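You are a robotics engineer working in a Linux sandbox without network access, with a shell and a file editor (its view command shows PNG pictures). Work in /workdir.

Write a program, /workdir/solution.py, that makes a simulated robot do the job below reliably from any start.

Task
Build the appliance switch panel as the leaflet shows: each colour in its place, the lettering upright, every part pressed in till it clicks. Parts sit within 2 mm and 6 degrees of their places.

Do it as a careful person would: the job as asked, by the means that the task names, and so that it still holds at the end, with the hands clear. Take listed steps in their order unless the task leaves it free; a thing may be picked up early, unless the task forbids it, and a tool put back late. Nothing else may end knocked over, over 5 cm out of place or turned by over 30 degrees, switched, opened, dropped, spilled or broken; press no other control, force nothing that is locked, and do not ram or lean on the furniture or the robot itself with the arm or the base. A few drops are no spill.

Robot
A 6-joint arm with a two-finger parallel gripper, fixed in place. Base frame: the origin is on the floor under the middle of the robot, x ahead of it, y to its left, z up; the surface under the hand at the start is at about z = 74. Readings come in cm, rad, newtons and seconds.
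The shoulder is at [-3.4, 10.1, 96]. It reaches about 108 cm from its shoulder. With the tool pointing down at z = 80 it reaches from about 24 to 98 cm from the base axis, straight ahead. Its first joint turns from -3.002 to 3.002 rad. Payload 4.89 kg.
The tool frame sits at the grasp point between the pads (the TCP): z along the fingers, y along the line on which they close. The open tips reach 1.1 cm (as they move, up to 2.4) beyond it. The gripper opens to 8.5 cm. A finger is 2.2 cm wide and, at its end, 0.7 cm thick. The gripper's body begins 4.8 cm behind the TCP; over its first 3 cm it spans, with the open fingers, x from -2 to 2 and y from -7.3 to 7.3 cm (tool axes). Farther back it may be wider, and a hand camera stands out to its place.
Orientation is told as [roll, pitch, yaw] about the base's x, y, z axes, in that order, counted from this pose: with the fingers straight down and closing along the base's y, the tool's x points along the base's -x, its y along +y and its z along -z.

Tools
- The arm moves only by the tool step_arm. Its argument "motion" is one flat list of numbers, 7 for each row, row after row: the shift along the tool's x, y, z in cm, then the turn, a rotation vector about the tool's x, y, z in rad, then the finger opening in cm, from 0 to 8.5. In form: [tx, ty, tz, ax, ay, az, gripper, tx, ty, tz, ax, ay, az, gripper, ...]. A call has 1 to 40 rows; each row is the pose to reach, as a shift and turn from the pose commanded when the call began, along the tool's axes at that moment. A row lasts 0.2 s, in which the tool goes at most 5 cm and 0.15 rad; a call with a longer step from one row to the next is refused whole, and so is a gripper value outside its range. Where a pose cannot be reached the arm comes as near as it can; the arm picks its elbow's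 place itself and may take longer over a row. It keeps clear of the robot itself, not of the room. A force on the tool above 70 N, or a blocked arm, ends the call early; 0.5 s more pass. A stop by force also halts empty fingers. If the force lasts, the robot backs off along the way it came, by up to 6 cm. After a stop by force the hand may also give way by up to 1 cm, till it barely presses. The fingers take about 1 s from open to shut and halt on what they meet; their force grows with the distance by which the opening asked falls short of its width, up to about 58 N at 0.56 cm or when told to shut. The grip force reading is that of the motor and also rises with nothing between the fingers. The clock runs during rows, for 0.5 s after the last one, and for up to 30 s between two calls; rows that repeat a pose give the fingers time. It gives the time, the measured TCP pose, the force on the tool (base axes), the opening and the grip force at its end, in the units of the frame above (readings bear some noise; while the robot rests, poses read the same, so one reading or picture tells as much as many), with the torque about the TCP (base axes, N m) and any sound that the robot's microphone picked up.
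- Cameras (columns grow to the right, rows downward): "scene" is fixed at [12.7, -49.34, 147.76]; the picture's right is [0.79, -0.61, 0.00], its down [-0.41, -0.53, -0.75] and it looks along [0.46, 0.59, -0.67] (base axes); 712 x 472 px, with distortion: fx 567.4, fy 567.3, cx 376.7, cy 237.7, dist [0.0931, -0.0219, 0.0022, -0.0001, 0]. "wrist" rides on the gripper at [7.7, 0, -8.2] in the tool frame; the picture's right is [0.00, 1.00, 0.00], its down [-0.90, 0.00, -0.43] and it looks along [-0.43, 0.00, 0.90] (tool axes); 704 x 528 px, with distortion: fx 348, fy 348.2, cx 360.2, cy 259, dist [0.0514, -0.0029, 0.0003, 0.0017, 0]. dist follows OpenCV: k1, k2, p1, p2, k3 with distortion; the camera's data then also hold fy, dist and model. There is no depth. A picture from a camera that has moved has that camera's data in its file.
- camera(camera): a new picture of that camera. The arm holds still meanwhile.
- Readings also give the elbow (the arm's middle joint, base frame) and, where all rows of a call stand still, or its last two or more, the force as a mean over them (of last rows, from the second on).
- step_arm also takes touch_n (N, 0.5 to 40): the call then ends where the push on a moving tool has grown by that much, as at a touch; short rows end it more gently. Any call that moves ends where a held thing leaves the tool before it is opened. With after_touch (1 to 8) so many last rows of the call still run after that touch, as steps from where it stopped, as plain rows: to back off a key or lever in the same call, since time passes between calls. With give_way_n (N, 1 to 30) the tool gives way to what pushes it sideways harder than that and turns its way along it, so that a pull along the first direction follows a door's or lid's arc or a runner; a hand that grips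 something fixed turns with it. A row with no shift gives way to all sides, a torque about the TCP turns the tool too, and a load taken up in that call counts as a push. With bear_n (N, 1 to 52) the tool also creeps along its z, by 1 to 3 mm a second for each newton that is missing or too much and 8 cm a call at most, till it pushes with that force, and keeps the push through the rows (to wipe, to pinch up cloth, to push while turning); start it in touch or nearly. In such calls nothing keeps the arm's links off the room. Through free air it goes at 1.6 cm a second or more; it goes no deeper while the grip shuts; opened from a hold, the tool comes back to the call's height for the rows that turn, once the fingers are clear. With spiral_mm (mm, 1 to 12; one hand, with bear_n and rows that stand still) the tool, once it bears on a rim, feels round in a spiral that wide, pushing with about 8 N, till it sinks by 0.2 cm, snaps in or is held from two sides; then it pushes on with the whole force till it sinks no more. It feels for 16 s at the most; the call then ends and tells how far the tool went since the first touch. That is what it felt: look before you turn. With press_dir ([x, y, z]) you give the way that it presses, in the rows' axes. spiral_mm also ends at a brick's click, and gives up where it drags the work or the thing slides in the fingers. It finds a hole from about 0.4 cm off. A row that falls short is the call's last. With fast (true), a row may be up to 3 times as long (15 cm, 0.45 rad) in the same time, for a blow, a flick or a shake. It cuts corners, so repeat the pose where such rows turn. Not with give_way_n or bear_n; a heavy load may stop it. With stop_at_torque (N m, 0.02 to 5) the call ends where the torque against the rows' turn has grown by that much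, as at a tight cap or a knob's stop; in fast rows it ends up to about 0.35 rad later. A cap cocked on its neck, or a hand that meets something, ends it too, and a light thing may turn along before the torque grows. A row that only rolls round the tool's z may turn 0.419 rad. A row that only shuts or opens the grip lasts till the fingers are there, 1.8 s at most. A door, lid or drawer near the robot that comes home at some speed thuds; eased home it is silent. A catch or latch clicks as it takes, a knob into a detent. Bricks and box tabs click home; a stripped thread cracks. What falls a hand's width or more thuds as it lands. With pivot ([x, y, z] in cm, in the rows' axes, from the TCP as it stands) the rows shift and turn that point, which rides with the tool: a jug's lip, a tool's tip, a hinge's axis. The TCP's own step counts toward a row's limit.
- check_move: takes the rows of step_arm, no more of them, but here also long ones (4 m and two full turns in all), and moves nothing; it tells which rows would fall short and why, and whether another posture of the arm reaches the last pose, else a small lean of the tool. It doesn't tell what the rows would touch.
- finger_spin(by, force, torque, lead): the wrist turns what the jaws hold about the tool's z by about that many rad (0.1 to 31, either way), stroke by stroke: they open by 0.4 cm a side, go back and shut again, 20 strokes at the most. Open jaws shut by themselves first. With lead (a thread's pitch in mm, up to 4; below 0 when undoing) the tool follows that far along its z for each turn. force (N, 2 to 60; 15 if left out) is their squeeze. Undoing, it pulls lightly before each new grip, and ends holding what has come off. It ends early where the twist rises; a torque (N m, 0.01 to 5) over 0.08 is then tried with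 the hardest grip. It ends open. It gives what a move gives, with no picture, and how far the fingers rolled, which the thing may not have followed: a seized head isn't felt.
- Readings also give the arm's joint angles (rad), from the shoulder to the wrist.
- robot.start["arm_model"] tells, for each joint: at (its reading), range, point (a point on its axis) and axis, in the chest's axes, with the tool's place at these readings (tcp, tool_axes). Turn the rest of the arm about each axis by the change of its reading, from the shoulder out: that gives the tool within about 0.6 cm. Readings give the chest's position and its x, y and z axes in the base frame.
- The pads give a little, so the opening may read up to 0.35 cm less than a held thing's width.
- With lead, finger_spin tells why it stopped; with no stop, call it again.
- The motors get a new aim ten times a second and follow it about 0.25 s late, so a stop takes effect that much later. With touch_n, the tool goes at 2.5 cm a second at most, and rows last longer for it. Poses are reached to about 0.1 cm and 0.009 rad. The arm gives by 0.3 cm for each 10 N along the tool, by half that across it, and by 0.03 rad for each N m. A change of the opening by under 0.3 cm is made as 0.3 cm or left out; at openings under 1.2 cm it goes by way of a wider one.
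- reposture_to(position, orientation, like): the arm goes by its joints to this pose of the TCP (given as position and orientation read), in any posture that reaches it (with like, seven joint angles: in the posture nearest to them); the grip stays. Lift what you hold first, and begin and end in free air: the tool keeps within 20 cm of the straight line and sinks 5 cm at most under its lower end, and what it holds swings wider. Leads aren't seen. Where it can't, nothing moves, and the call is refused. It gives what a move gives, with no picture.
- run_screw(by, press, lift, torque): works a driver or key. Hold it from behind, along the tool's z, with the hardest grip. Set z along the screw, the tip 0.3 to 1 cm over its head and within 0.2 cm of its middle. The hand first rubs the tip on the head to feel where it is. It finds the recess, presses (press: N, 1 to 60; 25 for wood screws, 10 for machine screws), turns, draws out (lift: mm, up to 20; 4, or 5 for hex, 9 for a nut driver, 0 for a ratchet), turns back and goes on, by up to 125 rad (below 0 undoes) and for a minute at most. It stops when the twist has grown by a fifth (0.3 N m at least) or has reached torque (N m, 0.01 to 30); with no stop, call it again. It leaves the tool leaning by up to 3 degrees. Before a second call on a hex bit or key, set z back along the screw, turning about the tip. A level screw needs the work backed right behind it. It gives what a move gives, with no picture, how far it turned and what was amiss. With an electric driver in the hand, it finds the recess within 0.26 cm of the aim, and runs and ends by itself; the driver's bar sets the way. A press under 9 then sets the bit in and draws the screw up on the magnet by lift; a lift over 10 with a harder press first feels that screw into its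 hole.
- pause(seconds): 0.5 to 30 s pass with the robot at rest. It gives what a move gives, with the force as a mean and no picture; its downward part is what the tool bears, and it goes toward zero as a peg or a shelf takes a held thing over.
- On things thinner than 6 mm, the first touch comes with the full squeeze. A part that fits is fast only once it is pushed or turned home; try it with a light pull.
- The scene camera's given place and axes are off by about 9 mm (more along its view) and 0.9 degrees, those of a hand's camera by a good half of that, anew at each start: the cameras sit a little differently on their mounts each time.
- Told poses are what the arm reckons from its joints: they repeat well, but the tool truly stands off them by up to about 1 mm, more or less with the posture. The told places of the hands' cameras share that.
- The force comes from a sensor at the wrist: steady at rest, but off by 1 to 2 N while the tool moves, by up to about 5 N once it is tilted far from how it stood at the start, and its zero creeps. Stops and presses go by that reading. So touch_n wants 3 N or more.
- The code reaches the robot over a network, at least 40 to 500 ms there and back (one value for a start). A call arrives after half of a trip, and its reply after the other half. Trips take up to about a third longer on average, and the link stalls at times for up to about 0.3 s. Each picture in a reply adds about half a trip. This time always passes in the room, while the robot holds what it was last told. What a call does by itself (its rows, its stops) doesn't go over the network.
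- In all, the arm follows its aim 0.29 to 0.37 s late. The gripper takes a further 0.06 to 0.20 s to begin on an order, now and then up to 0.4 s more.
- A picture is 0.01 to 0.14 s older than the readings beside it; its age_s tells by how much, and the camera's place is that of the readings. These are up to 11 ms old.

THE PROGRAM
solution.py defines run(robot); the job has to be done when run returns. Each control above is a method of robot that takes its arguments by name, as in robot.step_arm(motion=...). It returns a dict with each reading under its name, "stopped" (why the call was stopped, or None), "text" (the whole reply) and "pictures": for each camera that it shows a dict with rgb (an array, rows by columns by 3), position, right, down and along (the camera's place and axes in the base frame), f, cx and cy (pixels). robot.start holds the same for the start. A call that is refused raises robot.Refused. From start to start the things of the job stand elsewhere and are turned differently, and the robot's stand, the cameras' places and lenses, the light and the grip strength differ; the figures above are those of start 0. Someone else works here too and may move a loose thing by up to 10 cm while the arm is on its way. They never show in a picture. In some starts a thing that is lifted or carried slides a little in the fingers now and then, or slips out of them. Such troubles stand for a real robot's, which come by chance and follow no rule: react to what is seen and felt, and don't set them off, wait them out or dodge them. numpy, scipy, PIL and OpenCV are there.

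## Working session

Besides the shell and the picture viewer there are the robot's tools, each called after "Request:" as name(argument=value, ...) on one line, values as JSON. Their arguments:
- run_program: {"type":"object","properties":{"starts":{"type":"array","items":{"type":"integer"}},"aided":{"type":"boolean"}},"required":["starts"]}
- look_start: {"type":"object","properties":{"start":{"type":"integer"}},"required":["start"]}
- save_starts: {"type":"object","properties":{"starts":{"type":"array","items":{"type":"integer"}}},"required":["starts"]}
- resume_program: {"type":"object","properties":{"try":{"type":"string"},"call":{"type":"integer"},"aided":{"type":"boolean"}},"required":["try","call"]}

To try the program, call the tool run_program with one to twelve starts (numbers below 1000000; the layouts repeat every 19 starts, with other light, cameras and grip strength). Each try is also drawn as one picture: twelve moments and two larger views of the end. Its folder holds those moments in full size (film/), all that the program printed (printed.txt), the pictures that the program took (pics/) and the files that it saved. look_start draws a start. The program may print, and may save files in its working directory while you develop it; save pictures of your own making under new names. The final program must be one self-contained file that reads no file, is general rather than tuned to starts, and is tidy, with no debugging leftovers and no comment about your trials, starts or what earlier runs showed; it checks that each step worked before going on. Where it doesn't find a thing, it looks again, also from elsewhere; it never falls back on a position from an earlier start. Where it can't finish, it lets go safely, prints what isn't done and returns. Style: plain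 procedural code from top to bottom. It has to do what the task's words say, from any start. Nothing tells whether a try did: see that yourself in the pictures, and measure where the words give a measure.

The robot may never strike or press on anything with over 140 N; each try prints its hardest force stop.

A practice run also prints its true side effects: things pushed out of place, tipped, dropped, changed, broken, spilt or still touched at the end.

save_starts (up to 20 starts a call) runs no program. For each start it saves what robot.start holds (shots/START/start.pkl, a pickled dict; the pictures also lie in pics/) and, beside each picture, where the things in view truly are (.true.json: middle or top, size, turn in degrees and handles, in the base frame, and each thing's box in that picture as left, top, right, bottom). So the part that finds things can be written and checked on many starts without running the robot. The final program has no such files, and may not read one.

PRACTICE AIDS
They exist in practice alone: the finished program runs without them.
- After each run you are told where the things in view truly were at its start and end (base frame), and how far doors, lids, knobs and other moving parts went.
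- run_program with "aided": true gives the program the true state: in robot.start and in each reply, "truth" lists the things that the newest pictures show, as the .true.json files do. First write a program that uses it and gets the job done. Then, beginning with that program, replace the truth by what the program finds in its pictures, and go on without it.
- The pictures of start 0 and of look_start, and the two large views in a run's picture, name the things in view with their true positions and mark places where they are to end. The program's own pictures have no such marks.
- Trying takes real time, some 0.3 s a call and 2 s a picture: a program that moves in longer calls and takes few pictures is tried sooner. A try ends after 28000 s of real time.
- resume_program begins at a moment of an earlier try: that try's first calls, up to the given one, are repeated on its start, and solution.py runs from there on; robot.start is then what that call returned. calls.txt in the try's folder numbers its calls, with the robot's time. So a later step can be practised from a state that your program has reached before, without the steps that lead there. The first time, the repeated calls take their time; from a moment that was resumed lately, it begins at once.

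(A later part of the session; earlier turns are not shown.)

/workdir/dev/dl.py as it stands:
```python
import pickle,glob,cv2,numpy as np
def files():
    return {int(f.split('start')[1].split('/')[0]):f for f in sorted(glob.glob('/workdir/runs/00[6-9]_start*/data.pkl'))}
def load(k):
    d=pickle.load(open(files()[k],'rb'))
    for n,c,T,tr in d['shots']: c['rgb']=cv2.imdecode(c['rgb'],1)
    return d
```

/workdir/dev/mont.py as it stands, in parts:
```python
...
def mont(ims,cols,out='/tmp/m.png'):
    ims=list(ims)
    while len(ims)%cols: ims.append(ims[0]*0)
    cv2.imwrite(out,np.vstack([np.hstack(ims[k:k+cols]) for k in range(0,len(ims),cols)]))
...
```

View /tmp/m1.png

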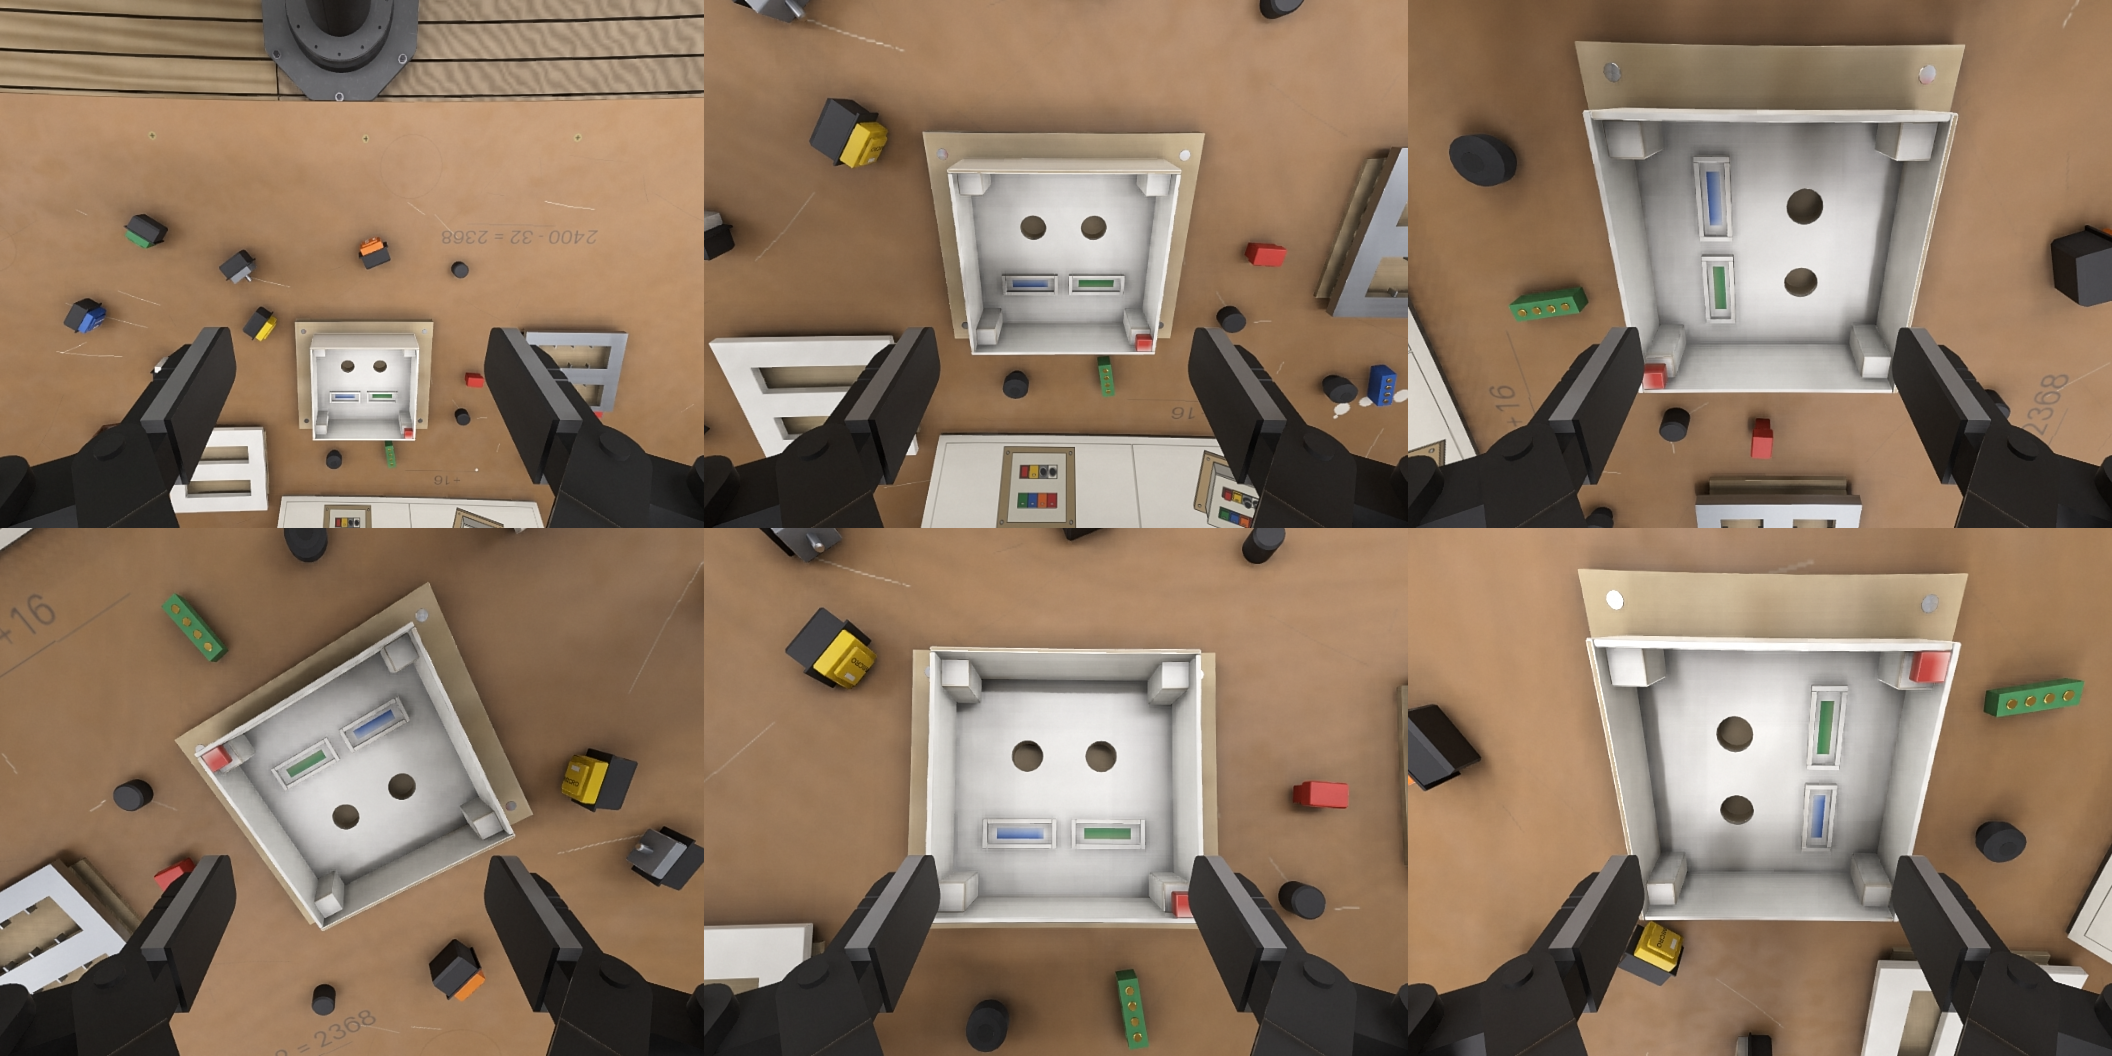

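View /tmp/m2.png

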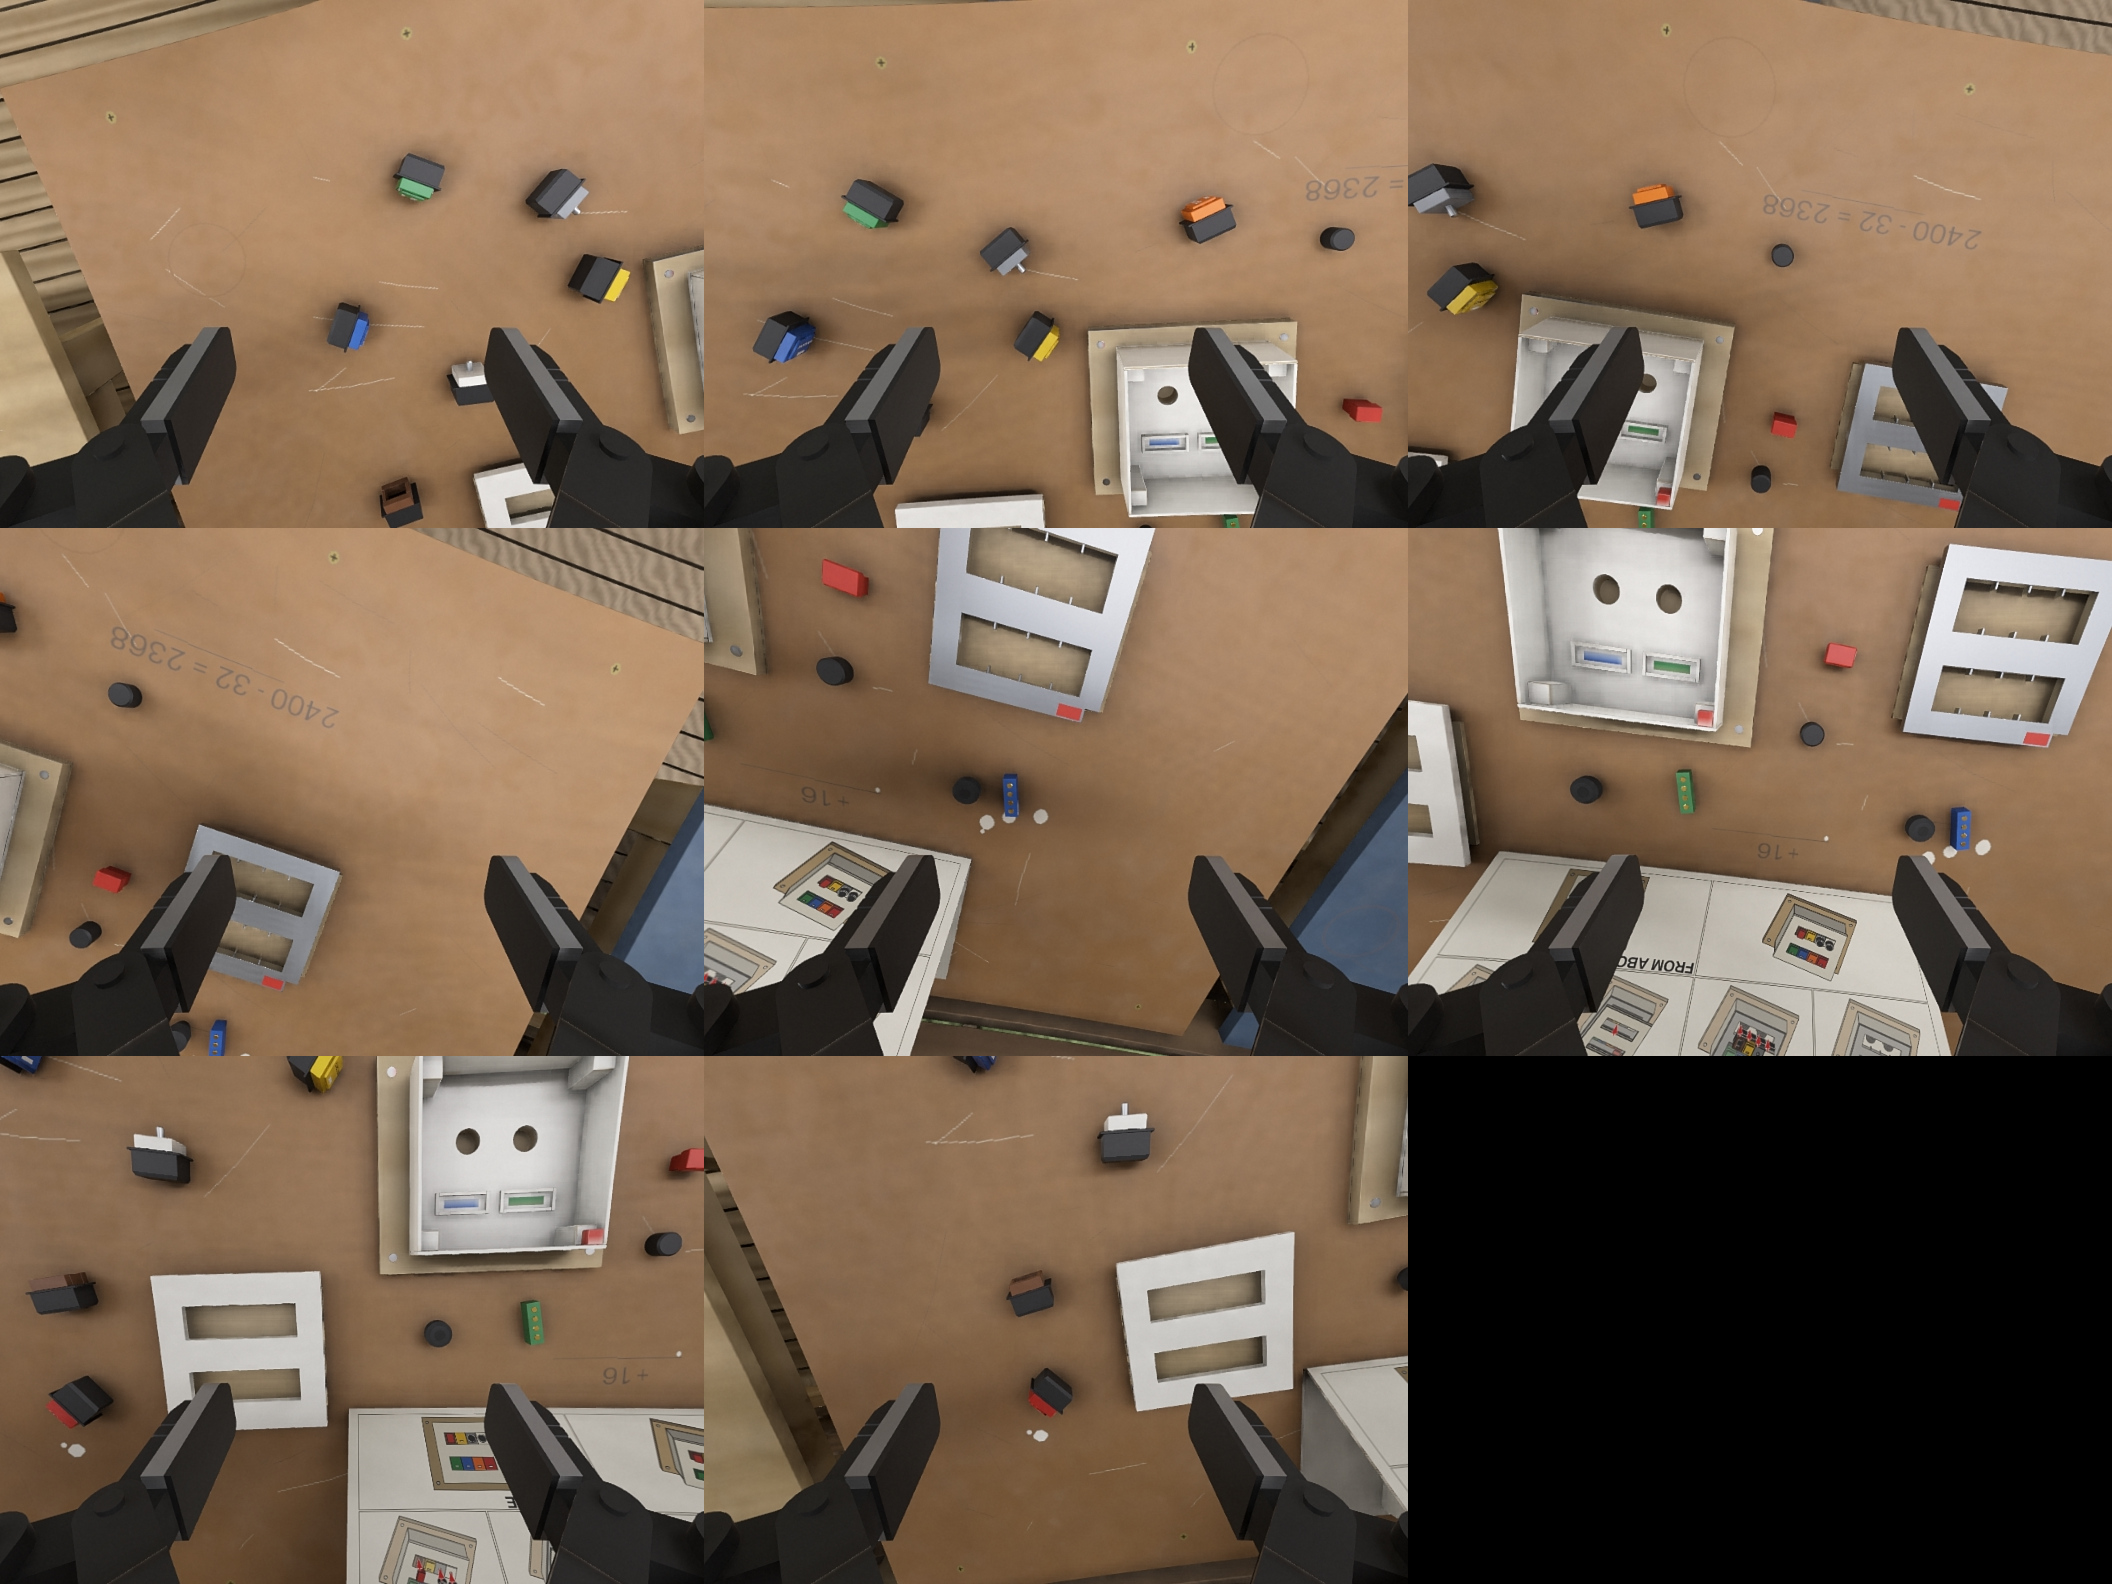

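View /tmp/m3.png

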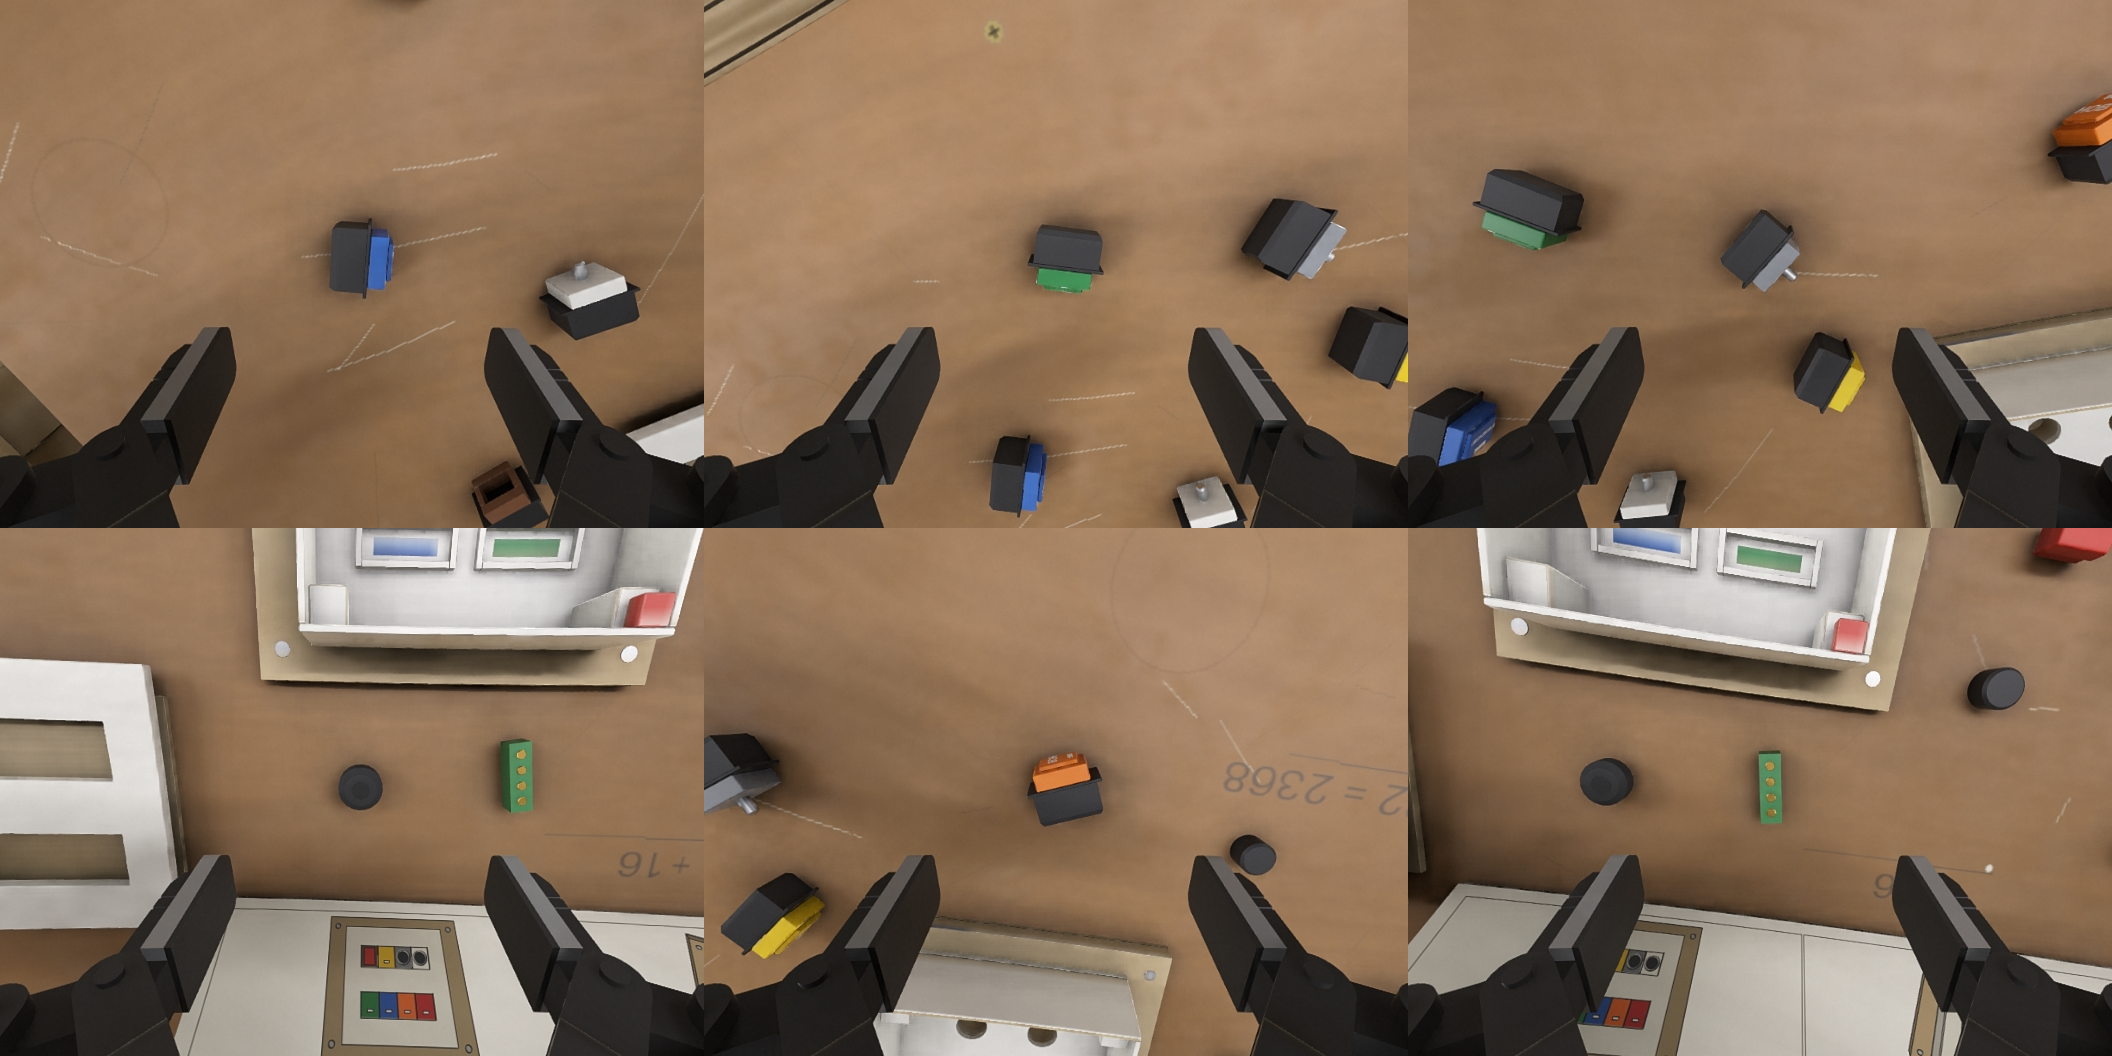

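Request:
run_program(starts=[9,10,11,12,13,14,15,16,17,18,19], aided=true)

```text
start 9: the program ran to its end; ended at 76 s after 46 calls; force stops 0; side effects: none; picture: runs/008_start9/film.png
truly, at the start (base frame, cm): cable grommet middle [78.5, 42.9, 75.0], turned -50.0 degrees; cable grommet middle [71.7, 27.6, 75.0], turned 91.0 degrees; earth terminal block middle [59.4, 18.8, 74.7], turned 178.0 degrees; neutral terminal block middle [75.2, 51.0, 74.7], turned -46.0 degrees; grid frame middle [61.5, 36.0, 75.6], turned -90.0 degrees; oven switch module middle [55.2, -23.8, 75.2], turned 66.0 degrees; hob switch module middle [35.0, -14.4, 75.2], turned 28.0 degrees; fridge switch module middle [57.9, -38.6, 75.2], turned 64.0 degrees; dishwasher switch module middle [46.3, -1.9, 75.2], turned 77.0 degrees; dimmer module middle [50.3, -9.3, 75.2], turned 11.0 degrees; fan module middle [62.8, -28.4, 75.2], turned 69.0 degrees; microwave switch module middle [38.2, -33.9, 75.2], turned 166.0 degrees; fuse module middle [74.2, -31.0, 75.2], turned -165.0 degrees; cover plate middle [78.5, -17.0, 75.6], turned -90.0 degrees; fuse carrier middle [73.5, 23.0, 74.9], turned 170.0 degrees; control knob middle [63.6, 51.3, 74.7], turned -168.0 degrees
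truly, at the end (base frame, cm): cable grommet middle [78.5, 42.9, 75.0], turned -50.0 degrees; cable grommet middle [71.7, 27.6, 75.0], turned 91.0 degrees; earth terminal block middle [59.4, 18.8, 74.7], turned 178.0 degrees; neutral terminal block middle [75.2, 51.0, 74.7], turned -46.0 degrees; grid frame middle [61.5, 36.0, 75.6], turned -90.0 degrees; microwave switch module middle [38.2, -33.9, 75.2], turned 166.0 degrees; cover plate middle [78.5, -17.0, 75.6], turned -90.0 degrees; fuse carrier middle [73.5, 23.0, 74.9], turned 170.0 degrees; control knob middle [63.6, 51.3, 74.7], turned -168.0 degrees; control knob middle [51.6, 25.3, 74.7], turned -121.0 degrees; leaflet middle [96.1, 14.7, 87.3], turned -89.0 degrees

start 10: the program ran to its end; ended at 70 s after 46 calls; force stops 0; side effects: none; picture: runs/008_start10/film.png
truly, at the start (base frame, cm): cable grommet middle [87.6, 2.9, 75.0], turned -158.0 degrees; cable grommet middle [56.5, 5.7, 75.0], turned -134.0 degrees; earth terminal block middle [69.9, -19.4, 74.7], turned 102.0 degrees; neutral terminal block middle [77.2, 10.1, 74.7], turned 109.0 degrees; grid frame middle [71.5, 26.0, 75.6], turned -90.0 degrees; oven switch module middle [62.5, -20.6, 75.2], turned -139.0 degrees; hob switch module middle [76.7, -22.0, 75.2], turned -87.0 degrees; fridge switch module middle [56.8, -14.1, 75.2], turned -74.0 degrees; dishwasher switch module middle [57.1, -7.2, 75.2], turned 13.0 degrees; dimmer module middle [61.0, -44.1, 75.2], turned 178.0 degrees; fan module middle [89.1, -5.7, 75.2], turned 26.0 degrees; microwave switch module middle [76.9, -29.0, 75.2], turned -41.0 degrees; fuse module middle [63.7, -50.3, 75.2], turned 48.0 degrees; cover plate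 middle [88.5, -27.0, 75.6], turned -90.0 degrees; fuse carrier middle [81.9, 19.5, 74.9], turned -39.0 degrees; control knob middle [64.6, 8.6, 74.7], turned 162.0 degrees
truly, at the end (base frame, cm): cable grommet middle [87.6, 2.9, 75.0], turned -158.0 degrees; cable grommet middle [56.5, 5.7, 75.0], turned -134.0 degrees; neutral terminal block middle [77.2, 10.1, 74.7], turned 109.0 degrees; grid frame middle [71.5, 26.0, 75.6], turned -90.0 degrees; oven switch module middle [62.5, -20.6, 75.2], turned -139.0 degrees; fridge switch module middle [56.8, -14.1, 75.2], turned -74.0 degrees; dishwasher switch module middle [57.1, -7.2, 75.2], turned 13.0 degrees; dimmer module middle [61.0, -44.1, 75.2], turned 178.0 degrees; fuse module middle [63.7, -50.3, 75.2], turned 48.0 degrees; cover plate middle [88.5, -27.0, 75.6], turned -90.0 degrees; fuse carrier middle [81.9, 19.5, 74.9], turned -39.0 degrees; control knob middle [64.6, 8.6, 74.7], turned 162.0 degrees; control knob middle [82.5, 10.4, 74.7], turned 57.0 degrees; leaflet middle [105.9, 8.1, 87.3], turned -93.0 degrees

start 11: the program ran to its end; ended at 75 s after 46 calls; force stops 0; side effects: none; picture: runs/008_start11/film.png
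truly, at the start (base frame, cm): cable grommet middle [62.8, 27.0, 75.0], turned -132.0 degrees; cable grommet middle [81.0, 46.3, 75.0], turned 29.0 degrees; earth terminal block middle [83.3, 15.2, 74.7], turned 147.0 degrees; neutral terminal block middle [78.5, 28.8, 74.7], turned 124.0 degrees; grid frame middle [66.5, 41.0, 75.6], turned -90.0 degrees; oven switch module middle [51.4, -6.2, 75.2], turned -114.0 degrees; hob switch module middle [59.5, -2.9, 75.2], turned -78.0 degrees; fridge switch module middle [70.5, -8.9, 75.2], turned -121.0 degrees; dishwasher switch module middle [58.9, -31.3, 75.2], turned 130.0 degrees; dimmer module middle [68.8, -24.2, 75.2], turned 102.0 degrees; fan module middle [40.3, -11.8, 75.2], turned -71.0 degrees; microwave switch module middle [48.6, 7.0, 75.2], turned -64.0 degrees; fuse module middle [62.1, -22.4, 75.2], turned 40.0 degrees; cover plate middle [83.5, -12.0, 75.6], turned -90.0 degrees; fuse carrier middle [84.4, 9.0, 74.9], turned 101.0 degrees; control knob middle [85.6, 26.0, 74.7], turned 8.0 degrees
truly, at the end (base frame, cm): cable grommet middle [62.8, 27.0, 75.0], turned -132.0 degrees; cable grommet middle [81.0, 46.3, 75.0], turned 29.0 degrees; earth terminal block middle [83.3, 15.2, 74.7], turned 147.0 degrees; neutral terminal block middle [78.5, 28.8, 74.7], turned 124.0 degrees; grid frame middle [66.5, 41.0, 75.6], turned -90.0 degrees; hob switch module middle [59.5, -2.9, 75.2], turned -78.0 degrees; fridge switch module middle [70.5, -8.9, 75.2], turned -121.0 degrees; microwave switch module middle [48.6, 7.0, 75.2], turned -64.0 degrees; cover plate middle [83.5, -12.0, 75.6], turned -90.0 degrees; fuse carrier middle [84.4, 9.0, 74.9], turned 101.0 degrees; control knob middle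 [85.6, 26.0, 74.7], turned 8.0 degrees; control knob middle [82.7, 21.0, 74.7], turned 153.0 degrees; leaflet middle [99.3, 22.2, 87.3], turned -91.0 degrees

start 12: the program ran to its end; ended at 71 s after 46 calls; force stops 0; side effects: none; picture: runs/008_start12/film.png
truly, at the start (base frame, cm): cable grommet middle [81.2, 10.3, 75.0], turned -73.0 degrees; cable grommet middle [87.5, 10.1, 75.0], turned -7.0 degrees; earth terminal block middle [85.3, 49.2, 74.7], turned -111.0 degrees; neutral terminal block middle [62.8, 26.1, 74.7], turned -147.0 degrees; grid frame middle [66.5, 41.0, 75.6], turned -90.0 degrees; oven switch module middle [62.0, -7.5, 75.2], turned 90.0 degrees; hob switch module middle [64.2, -18.2, 75.2], turned 97.0 degrees; fridge switch module middle [84.3, -31.1, 75.2], turned 154.0 degrees; dishwasher switch module middle [52.6, 5.6, 75.2], turned 33.0 degrees; dimmer module middle [50.5, -9.1, 75.2], turned 138.0 degrees; fan module middle [66.2, -26.2, 75.2], turned 140.0 degrees; microwave switch module middle [86.3, 2.6, 75.2], turned -104.0 degrees; fuse module middle [70.1, -7.4, 75.2], turned 26.0 degrees; cover plate middle [83.5, -12.0, 75.6], turned -90.0 degrees; fuse carrier middle [76.4, 53.2, 74.9], turned -21.0 degrees; control knob middle [51.2, 15.1, 74.7], turned 132.0 degrees
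truly, at the end (base frame, cm): earth terminal block middle [85.3, 49.2, 74.7], turned -111.0 degrees; neutral terminal block middle [62.8, 26.1, 74.7], turned -147.0 degrees; grid frame middle [66.5, 41.0, 75.6], turned -90.0 degrees; oven switch module middle [62.0, -7.5, 75.2], turned 90.0 degrees; hob switch module middle [64.2, -18.2, 75.2], turned 97.0 degrees; dishwasher switch module middle [52.6, 5.6, 75.2], turned 33.0 degrees; dimmer module middle [50.5, -9.1, 75.2], turned 138.0 degrees; fan module middle [66.2, -26.2, 75.2], turned 140.0 degrees; fuse module middle [70.1, -7.4, 75.2], turned 26.0 degrees; cover plate middle [83.5, -12.0, 75.6], turned -90.0 degrees; fuse carrier middle [76.4, 53.2, 74.9], turned -21.0 degrees; control knob middle [51.2, 15.1, 74.7], turned 132.0 degrees; control knob middle [81.3, 38.4, 74.7], turned -99.0 degrees; leaflet middle [100.5, 21.8, 87.3], turned -89.0 degrees

start 13: the program ran to its end; ended at 92 s after 46 calls; force stops 0; side effects: none; picture: runs/008_start13/film.png
truly, at the start (base frame, cm): cable grommet middle [71.4, 34.7, 75.0], turned -127.0 degrees; cable grommet middle [74.0, 29.1, 75.0], turned 69.0 degrees; earth terminal block middle [56.0, 25.0, 74.7], turned -96.0 degrees; neutral terminal block middle [73.0, 45.8, 74.7], turned -168.0 degrees; grid frame middle [56.5, 41.0, 75.6], turned -90.0 degrees; oven switch module middle [36.4, -10.4, 75.2], turned 115.0 degrees; hob switch module middle [50.2, -14.2, 75.2], turned 28.0 degrees; fridge switch module middle [64.6, -25.7, 75.2], turned -172.0 degrees; dishwasher switch module middle [71.1, 1.2, 75.2], turned 59.0 degrees; dimmer module middle [59.0, -18.1, 75.2], turned -20.0 degrees; fan module middle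 [34.9, 3.2, 75.2], turned -91.0 degrees; microwave switch module middle [71.8, 19.2, 75.2], turned 126.0 degrees; fuse module middle [52.0, -22.4, 75.2], turned -146.0 degrees; cover plate middle [73.5, -12.0, 75.6], turned -90.0 degrees; fuse carrier middle [71.1, 12.9, 74.9], turned 88.0 degrees; control knob middle [44.2, 12.0, 74.7], turned -64.0 degrees
truly, at the end (base frame, cm): cable grommet middle [71.4, 34.7, 75.0], turned -127.0 degrees; cable grommet middle [74.0, 29.1, 75.0], turned 69.0 degrees; earth terminal block middle [56.0, 25.0, 74.7], turned -96.0 degrees; neutral terminal block middle [73.0, 45.8, 74.7], turned -168.0 degrees; grid frame middle [56.5, 41.0, 75.6], turned -90.0 degrees; dishwasher switch module middle [71.1, 1.2, 75.2], turned 59.0 degrees; fan module middle [34.9, 3.2, 75.2], turned -91.0 degrees; microwave switch module middle [71.8, 19.2, 75.2], turned 126.0 degrees; cover plate middle [73.5, -12.0, 75.6], turned -90.0 degrees; fuse carrier middle [71.1, 12.9, 74.9], turned 88.0 degrees; control knob middle [44.2, 12.0, 74.7], turned -64.0 degrees; control knob middle [64.1, 59.1, 74.7], turned 108.0 degrees; leaflet middle [90.2, 21.4, 87.3], turned -92.0 degrees

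start 14: the program ran to its end; ended at 78 s after 46 calls; force stops 0; side effects: none; picture: runs/008_start14/film.png
truly, at the start (base frame, cm): cable grommet middle [75.7, 43.4, 75.0], turned -104.0 degrees; cable grommet middle [44.8, 11.6, 75.0], turned 162.0 degrees; earth terminal block middle [49.1, 26.1, 74.7], turned 177.0 degrees; neutral terminal block middle [74.7, 27.1, 74.7], turned 156.0 degrees; grid frame middle [61.5, 41.0, 75.6], turned -90.0 degrees; oven switch module middle [61.0, -12.1, 75.2], turned 12.0 degrees; hob switch module middle [64.0, -30.3, 75.2], turned -60.0 degrees; fridge switch module middle [76.5, 8.9, 75.2], turned -111.0 degrees; dishwasher switch module middle [47.6, 2.8, 75.2], turned 172.0 degrees; dimmer module middle [50.0, -6.9, 75.2], turned 63.0 degrees; fan module middle [35.7, -22.3, 75.2], turned 174.0 degrees; microwave switch module middle [41.9, -13.0, 75.2], turned -86.0 degrees; fuse module middle [66.9, -8.1, 75.2], turned 166.0 degrees; cover plate middle [78.5, -12.0, 75.6], turned -90.0 degrees; fuse carrier middle [74.5, 35.6, 74.9], turned 177.0 degrees; control knob middle [72.3, 50.4, 74.7], turned 163.0 degrees
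truly, at the end (base frame, cm): cable grommet middle [75.7, 43.4, 75.0], turned -104.0 degrees; cable grommet middle [44.8, 11.6, 75.0], turned 162.0 degrees; earth terminal block middle [49.1, 26.1, 74.7], turned 177.0 degrees; neutral terminal block middle [74.7, 27.1, 74.7], turned 156.0 degrees; grid frame middle [61.5, 41.0, 75.6], turned -90.0 degrees; oven switch module middle [61.0, -12.1, 75.2], turned 12.0 degrees; hob switch module middle [64.0, -30.3, 75.2], turned -60.0 degrees; fridge switch module middle [76.5, 8.9, 75.2], turned -111.0 degrees; dishwasher switch module middle [47.6, 2.8, 75.2], turned 172.0 degrees; dimmer module middle [50.0, -6.9, 75.2], turned 63.0 degrees; fan module middle [35.7, -22.3, 75.2], turned 174.0 degrees; microwave switch module middle [41.9, -13.0, 75.2], turned -86.0 degrees; fuse module middle [66.9, -8.1, 75.2], turned 166.0 degrees; cover plate middle [78.5, -12.0, 75.6], turned -90.0 degrees; fuse carrier middle [74.5, 35.6, 74.9], turned 177.0 degrees; control knob middle [72.3, 50.4, 74.7], turned 163.0 degrees

start 15: the program ran to its end; ended at 66 s after 46 calls; force stops 0; side effects: none; picture: runs/008_start15/film.png
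truly, at the start (base frame, cm): cable grommet middle [71.8, 1.7, 75.0], turned 72.0 degrees; cable grommet middle [61.8, -8.0, 75.0], turned -125.0 degrees; earth terminal block middle [69.8, 29.6, 74.7], turned 117.0 degrees; neutral terminal block middle [69.9, 18.0, 74.7], turned -151.0 degrees; grid frame middle [56.5, 36.0, 75.6], turned -90.0 degrees; oven switch module middle [47.8, -15.1, 75.2], turned 97.0 degrees; hob switch module middle [47.6, -28.6, 75.2], turned -22.0 degrees; fridge switch module middle [54.8, -22.7, 75.2], turned 174.0 degrees; dishwasher switch module middle [50.9, 21.0, 75.2], turned 51.0 degrees; dimmer module middle [36.0, 1.9, 75.2], turned -59.0 degrees; fan module middle [71.6, -3.7, 75.2], turned 94.0 degrees; microwave switch module middle [54.9, -13.7, 75.2], turned -145.0 degrees; fuse module middle [49.1, -35.5, 75.2], turned -26.0 degrees; cover plate middle [73.5, -17.0, 75.6], turned -90.0 degrees; fuse carrier middle [44.2, 2.6, 74.9], turned 138.0 degrees; control knob middle [74.8, 15.9, 74.7], turned 73.0 degrees
truly, at the end (base frame, cm): cable grommet middle [71.8, 1.7, 75.0], turned 72.0 degrees; cable grommet middle [61.8, -8.0, 75.0], turned -125.0 degrees; earth terminal block middle [69.8, 29.6, 74.7], turned 117.0 degrees; neutral terminal block middle [69.9, 18.0, 74.7], turned -151.0 degrees; grid frame middle [56.5, 36.0, 75.6], turned -90.0 degrees; oven switch module middle [47.8, -15.1, 75.2], turned 97.0 degrees; hob switch module middle [47.6, -28.6, 75.2], turned -22.0 degrees; fridge switch module middle [54.8, -22.7, 75.2], turned 174.0 degrees; dishwasher switch module middle [50.9, 21.0, 75.2], turned 51.0 degrees; dimmer module middle [36.0, 1.9, 75.2], turned -59.0 degrees; fan module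 middle [71.6, -3.7, 75.2], turned 94.0 degrees; microwave switch module middle [54.9, -13.7, 75.2], turned -145.0 degrees; fuse module middle [49.1, -35.5, 75.2], turned -26.0 degrees; cover plate middle [73.5, -17.0, 75.6], turned -90.0 degrees; fuse carrier middle [44.2, 2.6, 74.9], turned 138.0 degrees; control knob middle [74.8, 15.9, 74.7], turned 73.0 degrees

start 16: the program ran to its end; ended at 82 s after 46 calls; force stops 0; side effects: none; picture: runs/008_start16/film.png
truly, at the start (base frame, cm): cable grommet middle [77.7, 38.1, 75.0], turned -22.0 degrees; cable grommet middle [85.0, 18.9, 75.0], turned -117.0 degrees; earth terminal block middle [79.5, 18.1, 74.7], turned -115.0 degrees; neutral terminal block middle [57.7, 24.7, 74.7], turned -172.0 degrees; grid frame middle [66.5, 41.0, 75.6], turned -90.0 degrees; oven switch module middle [59.5, -11.9, 75.2], turned -155.0 degrees; hob switch module middle [51.3, 6.8, 75.2], turned -165.0 degrees; fridge switch module middle [69.9, -32.9, 75.2], turned -171.0 degrees; dishwasher switch module middle [49.9, -11.5, 75.2], turned -53.0 degrees; dimmer module middle [64.6, -25.5, 75.2], turned 113.0 degrees; fan module middle [42.2, -6.6, 75.2], turned 150.0 degrees; microwave switch module middle [68.1, -6.0, 75.2], turned 137.0 degrees; fuse module middle [80.6, 25.0, 75.2], turned 30.0 degrees; cover plate middle [83.5, -12.0, 75.6], turned -90.0 degrees; fuse carrier middle [70.3, 61.1, 74.9], turned 96.0 degrees; control knob middle [81.4, 11.6, 74.7], turned -35.0 degrees
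truly, at the end (base frame, cm): cable grommet middle [85.0, 18.9, 75.0], turned -117.0 degrees; neutral terminal block middle [57.7, 24.7, 74.7], turned -172.0 degrees; grid frame middle [66.5, 41.0, 75.6], turned -90.0 degrees; oven switch module middle [59.5, -11.9, 75.2], turned -155.0 degrees; fridge switch module middle [69.9, -32.9, 75.2], turned -171.0 degrees; dishwasher switch module middle [49.9, -11.5, 75.2], turned -53.0 degrees; dimmer module middle [64.6, -25.5, 75.2], turned 113.0 degrees; microwave switch module middle [68.1, -6.0, 75.2], turned 137.0 degrees; cover plate middle [83.5, -12.0, 75.6], turned -90.0 degrees; fuse carrier middle [70.3, 61.1, 74.9], turned 96.0 degrees; control knob middle [81.4, 11.6, 74.7], turned -35.0 degrees; control knob middle [72.1, 54.9, 74.7], turned 91.0 degrees

start 17: the program ran to its end; ended at 67 s after 46 calls; force stops 0; side effects: none; picture: runs/008_start17/film.png
truly, at the start (base frame, cm): cable grommet middle [85.0, 51.8, 75.0], turned 75.0 degrees; cable grommet middle [76.0, 24.4, 75.0], turned -92.0 degrees; earth terminal block middle [54.7, 19.3, 74.7], turned 114.0 degrees; neutral terminal block middle [72.8, 53.4, 74.7], turned -66.0 degrees; grid frame middle [66.5, 41.0, 75.6], turned -90.0 degrees; oven switch module middle [50.8, -20.5, 75.2], turned -149.0 degrees; hob switch module middle [72.6, -24.8, 75.2], turned 11.0 degrees; fridge switch module middle [62.5, -8.6, 75.2], turned -4.0 degrees; dishwasher switch module middle [84.2, 9.2, 75.2], turned 18.0 degrees; dimmer module middle [61.0, -27.9, 75.2], turned 172.0 degrees; fan module middle [70.4, -16.5, 75.2], turned 139.0 degrees; microwave switch module middle [71.6, -8.9, 75.2], turned 160.0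 degrees; fuse module middle [82.8, 19.0, 75.2], turned -143.0 degrees; cover plate middle [83.5, -12.0, 75.6], turned -90.0 degrees; fuse carrier middle [86.6, 26.2, 74.9], turned -130.0 degrees; control knob middle [69.0, 29.6, 74.7], turned 112.0 degrees
truly, at the end (base frame, cm): cable grommet middle [85.0, 51.8, 75.0], turned 75.0 degrees; cable grommet middle [76.0, 24.4, 75.0], turned -92.0 degrees; earth terminal block middle [54.7, 19.3, 74.7], turned 114.0 degrees; neutral terminal block middle [72.8, 53.4, 74.7], turned -66.0 degrees; grid frame middle [66.5, 41.0, 75.6], turned -90.0 degrees; oven switch module middle [50.8, -20.5, 75.2], turned -149.0 degrees; fridge switch module middle [62.5, -8.6, 75.2], turned -4.0 degrees; dishwasher switch module middle [84.2, 9.2, 75.2], turned 18.0 degrees; microwave switch module middle [71.6, -8.9, 75.2], turned 160.0 degrees; fuse module middle [82.8, 19.0, 75.2], turned -143.0 degrees; control knob middle [69.0, 29.6, 74.7], turned 112.0 degrees; control knob middle [79.0, 36.5, 74.7], turned 84.0 degrees; leaflet middle [100.3, 26.7, 87.3], turned -92.0 degrees

start 18: the program ran to its end; ended at 87 s after 46 calls; force stops 0; side effects: none; picture: runs/008_start18/film.png
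truly, at the start (base frame, cm): cable grommet middle [51.7, 27.3, 75.0], turned -21.0 degrees; cable grommet middle [68.6, -0.3, 75.0], turned -65.0 degrees; earth terminal block middle [71.6, 9.8, 74.7], turned -144.0 degrees; neutral terminal block middle [70.1, 23.2, 74.7], turned -50.0 degrees; grid frame middle [56.5, 41.0, 75.6], turned -90.0 degrees; oven switch module middle [58.6, -34.1, 75.2], turned 146.0 degrees; hob switch module middle [43.2, -30.0, 75.2], turned 6.0 degrees; fridge switch module middle [60.4, -20.1, 75.2], turned 77.0 degrees; dishwasher switch module middle [60.2, -8.0, 75.2], turned -155.0 degrees; dimmer module middle [41.2, -22.1, 75.2], turned -177.0 degrees; fan module middle [52.3, -9.0, 75.2], turned -153.0 degrees; microwave switch module middle [38.8, -3.0, 75.2], turned 35.0 degrees; fuse module middle [74.2, -23.7, 75.2], turned 80.0 degrees; cover plate middle [73.5, -12.0, 75.6], turned -90.0 degrees; fuse carrier middle [39.7, 9.4, 74.9], turned -79.0 degrees; control knob middle [61.9, 29.5, 74.7], turned 142.0 degrees
truly, at the end (base frame, cm): cable grommet middle [51.7, 27.3, 75.0], turned -21.0 degrees; cable grommet middle [68.6, -0.3, 75.0], turned -65.0 degrees; earth terminal block middle [71.6, 9.8, 74.7], turned -144.0 degrees; neutral terminal block middle [70.1, 23.2, 74.7], turned -50.0 degrees; grid frame middle [56.5, 41.0, 75.6], turned -90.0 degrees; oven switch module middle [58.6, -34.1, 75.2], turned 146.0 degrees; hob switch module middle [43.2, -30.0, 75.2], turned 6.0 degrees; fridge switch module middle [60.4, -20.1, 75.2], turned 77.0 degrees; dishwasher switch module middle [60.2, -8.0, 75.2], turned -155.0 degrees; dimmer module middle [41.2, -22.1, 75.2], turned -177.0 degrees; fan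 module middle [52.3, -9.0, 75.2], turned -153.0 degrees; microwave switch module middle [38.8, -3.0, 75.2], turned 35.0 degrees; fuse module middle [74.2, -23.7, 75.2], turned 80.0 degrees; cover plate middle [73.5, -12.0, 75.6], turned -90.0 degrees; fuse carrier middle [39.7, 9.4, 74.9], turned -79.0 degrees; control knob middle [61.9, 29.5, 74.7], turned 142.0 degrees

start 19: the program ran to its end; ended at 83 s after 46 calls; force stops 0; side effects: none; picture: runs/008_start19/film.png
truly, at the start (base frame, cm): cable grommet middle [59.4, 26.5, 75.0], turned 12.0 degrees; cable grommet middle [63.6, -7.5, 75.0], turned -97.0 degrees; earth terminal block middle [73.7, 34.8, 74.7], turned 65.0 degrees; neutral terminal block middle [54.6, 29.3, 74.7], turned 67.0 degrees; grid frame middle [61.5, 41.0, 75.6], turned -90.0 degrees; oven switch module middle [74.8, 9.4, 75.2], turned 7.0 degrees; hob switch module middle [50.1, 8.5, 75.2], turned 103.0 degrees; fridge switch module middle [50.4, 0.9, 75.2], turned 41.0 degrees; dishwasher switch module middle [57.6, -11.0, 75.2], turned 162.0 degrees; dimmer module middle [46.9, -17.4, 75.2], turned -86.0 degrees; fan module middle [77.2, 2.2, 75.2], turned -50.0 degrees; microwave switch module middle [51.1, 20.9, 75.2], turned -41.0 degrees; fuse module middle [51.9, -23.9, 75.2], turned -97.0 degrees; cover plate middle [78.5, -12.0, 75.6], turned -90.0 degrees; fuse carrier middle [41.6, 16.6, 74.9], turned -98.0 degrees; control knob middle [76.4, 58.1, 74.7], turned -164.0 degrees
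truly, at the end (base frame, cm): cable grommet middle [59.4, 26.5, 75.0], turned 12.0 degrees; cable grommet middle [63.6, -7.5, 75.0], turned -97.0 degrees; earth terminal block middle [73.7, 34.8, 74.7], turned 65.0 degrees; neutral terminal block middle [54.6, 29.3, 74.7], turned 67.0 degrees; grid frame middle [61.5, 41.0, 75.6], turned -90.0 degrees; oven switch module middle [74.8, 9.4, 75.2], turned 7.0 degrees; hob switch module middle [50.1, 8.5, 75.2], turned 103.0 degrees; fridge switch module middle [50.4, 0.9, 75.2], turned 41.0 degrees; dishwasher switch module middle [57.6, -11.0, 75.2], turned 162.0 degrees; fan module middle [77.2, 2.2, 75.2], turned -50.0 degrees; microwave switch module middle [51.1, 20.9, 75.2], turned -41.0 degrees; cover plate middle [78.5, -12.0, 75.6], turned -90.0 degrees; fuse carrier middle [41.6, 16.6, 74.9], turned -98.0 degrees; control knob middle [76.4, 58.1, 74.7], turned -164.0 degrees; control knob middle [65.1, 25.3, 74.7], turned 171.0 degrees; leaflet middle [94.9, 22.7, 87.3], turned -87.0 degrees
```

```bash
cd /workdir && cat > /tmp/v.py <<'E'
import sys; sys.path.insert(0,'/workdir/dev')
from dl import *; from mont import mont
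ims=[]
for k in sorted(files()):
    d=load(k); ims.append(cv2.resize(d['shots'][0][1]['rgb'][...,::-1],None,fx=.6,fy=.6,interpolation=cv2.INTER_AREA))
    print(k,d['start']['position'],d['start']['orientation'],d['start']['joint angles'],np.round(d['mount'][:3,3],2),round(d['shots'][0][1]['f'],1))
mont(ims,5,'/tmp/m1.png')
E
python /tmp/v.py
```

```text
1 [56.2, 22.4, 108.51] [0.0, 0.0, 0.0] [0.173, 0.106, 0.0, 1.607, 1.714, 1.571, 0.173] [ 7.91  0.06 -8.16] 348.0
2 [45.7, -6.97, 106.32] [0.0, 0.0, 0.002] [-0.513, -0.253, 0.0, 1.993, 1.74, 1.571, -0.513] [ 7.92  0.13 -8.13] 348.0
3 [37.2, 24.04, 106.6] [0.002, 0.0, 0.0] [0.309, -0.279, 0.0, 2.005, 1.726, 1.569, 0.309] [ 7.92  0.1  -8.15] 348.0
4 [54.22, 18.03, 101.42] [0.0, 0.0, 0.0] [0.094, 0.063, 0.0, 1.841, 1.902, 1.571, 0.096] [ 7.94  0.11 -8.17] 348.0
5 [46.35, -21.59, 109.99] [-0.002, 0.0, 0.0] [-0.789, -0.124, 0.0, 1.796, 1.674, 1.573, -0.789] [ 7.92  0.08 -8.15] 348.0
6 [39.32, 37.37, 107.0] [0.0, 0.0, 0.0] [0.572, -0.007, 0.0, 1.765, 1.758, 1.571, 0.572] [ 7.93  0.09 -8.15] 348.0
7 [55.62, 16.23, 105.68] [0.0, 0.0, 0.0] [0.056, 0.052, 0.0, 1.74, 1.791, 1.571, 0.058] [ 7.93  0.1  -8.13] 348.0
8 [52.77, 9.87, 105.32] [0.0, 0.002, 0.0] [-0.077, -0.054, 0.0, 1.854, 1.799, 1.571, -0.075] [ 7.94  0.11 -8.13] 348.0
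9 [52.93, 18.47, 101.4] [0.0, 0.0, 0.0] [0.106, 0.038, 0.0, 1.868, 1.906, 1.571, 0.106] [ 7.91  0.1  -8.15] 348.0
10 [46.09, -14.67, 103.88] [0.0, 0.0, 0.0] [-0.67, -0.176, 0.0, 1.998, 1.824, 1.571, -0.67] [ 7.94  0.11 -8.15] 348.0
11 [55.02, 16.23, 102.66] [0.002, 0.0, 0.0] [0.058, 0.056, 0.0, 1.813, 1.871, 1.569, 0.056] [ 7.95  0.12 -8.15] 348.0
12 [42.16, -21.65, 103.26] [-0.002, 0.005, 0.002] [-0.862, -0.185, 0.0, 2.021, 1.834, 1.576, -0.862] [ 7.92  0.08 -8.14] 348.0
13 [45.93, -27.23, 107.51] [0.0, 0.0, 0.0] [-0.88, -0.051, 0.0, 1.796, 1.744, 1.571, -0.88] [ 7.92  0.07 -8.14] 348.0
14 [40.54, 27.21, 101.73] [0.005, 0.0, 0.0] [0.354, -0.129, 0.0, 2.018, 1.89, 1.566, 0.354] [ 7.92  0.08 -8.13] 348.0
15 [55.8, 5.65, 109.07] [0.0, 0.0, 0.002] [-0.157, -0.014, 0.0, 1.717, 1.703, 1.571, -0.159] [ 7.92  0.12 -8.17] 348.0
16 [27.4, 41.11, 106.56] [0.0, 0.0, 0.0] [0.798, -0.098, 0.0, 1.862, 1.766, 1.571, 0.798] [ 7.94  0.11 -8.13] 348.0
17 [57.71, 3.68, 109.92] [0.0, -0.002, 0.0] [-0.192, 0.024, 0.0, 1.658, 1.684, 1.571, -0.192] [ 7.95  0.1  -8.16] 348.0
18 [58.05, 8.23, 108.31] [0.002, 0.002, 0.0] [-0.101, 0.054, 0.0, 1.669, 1.719, 1.569, -0.101] [ 7.91  0.11 -8.13] 348.0
19 [54.43, -12.74, 100.29] [0.0, 0.0, 0.0] [-0.529, 0.038, 0.0, 1.897, 1.936, 1.571, -0.529] [ 7.92  0.14 -8.16] 348.0
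```

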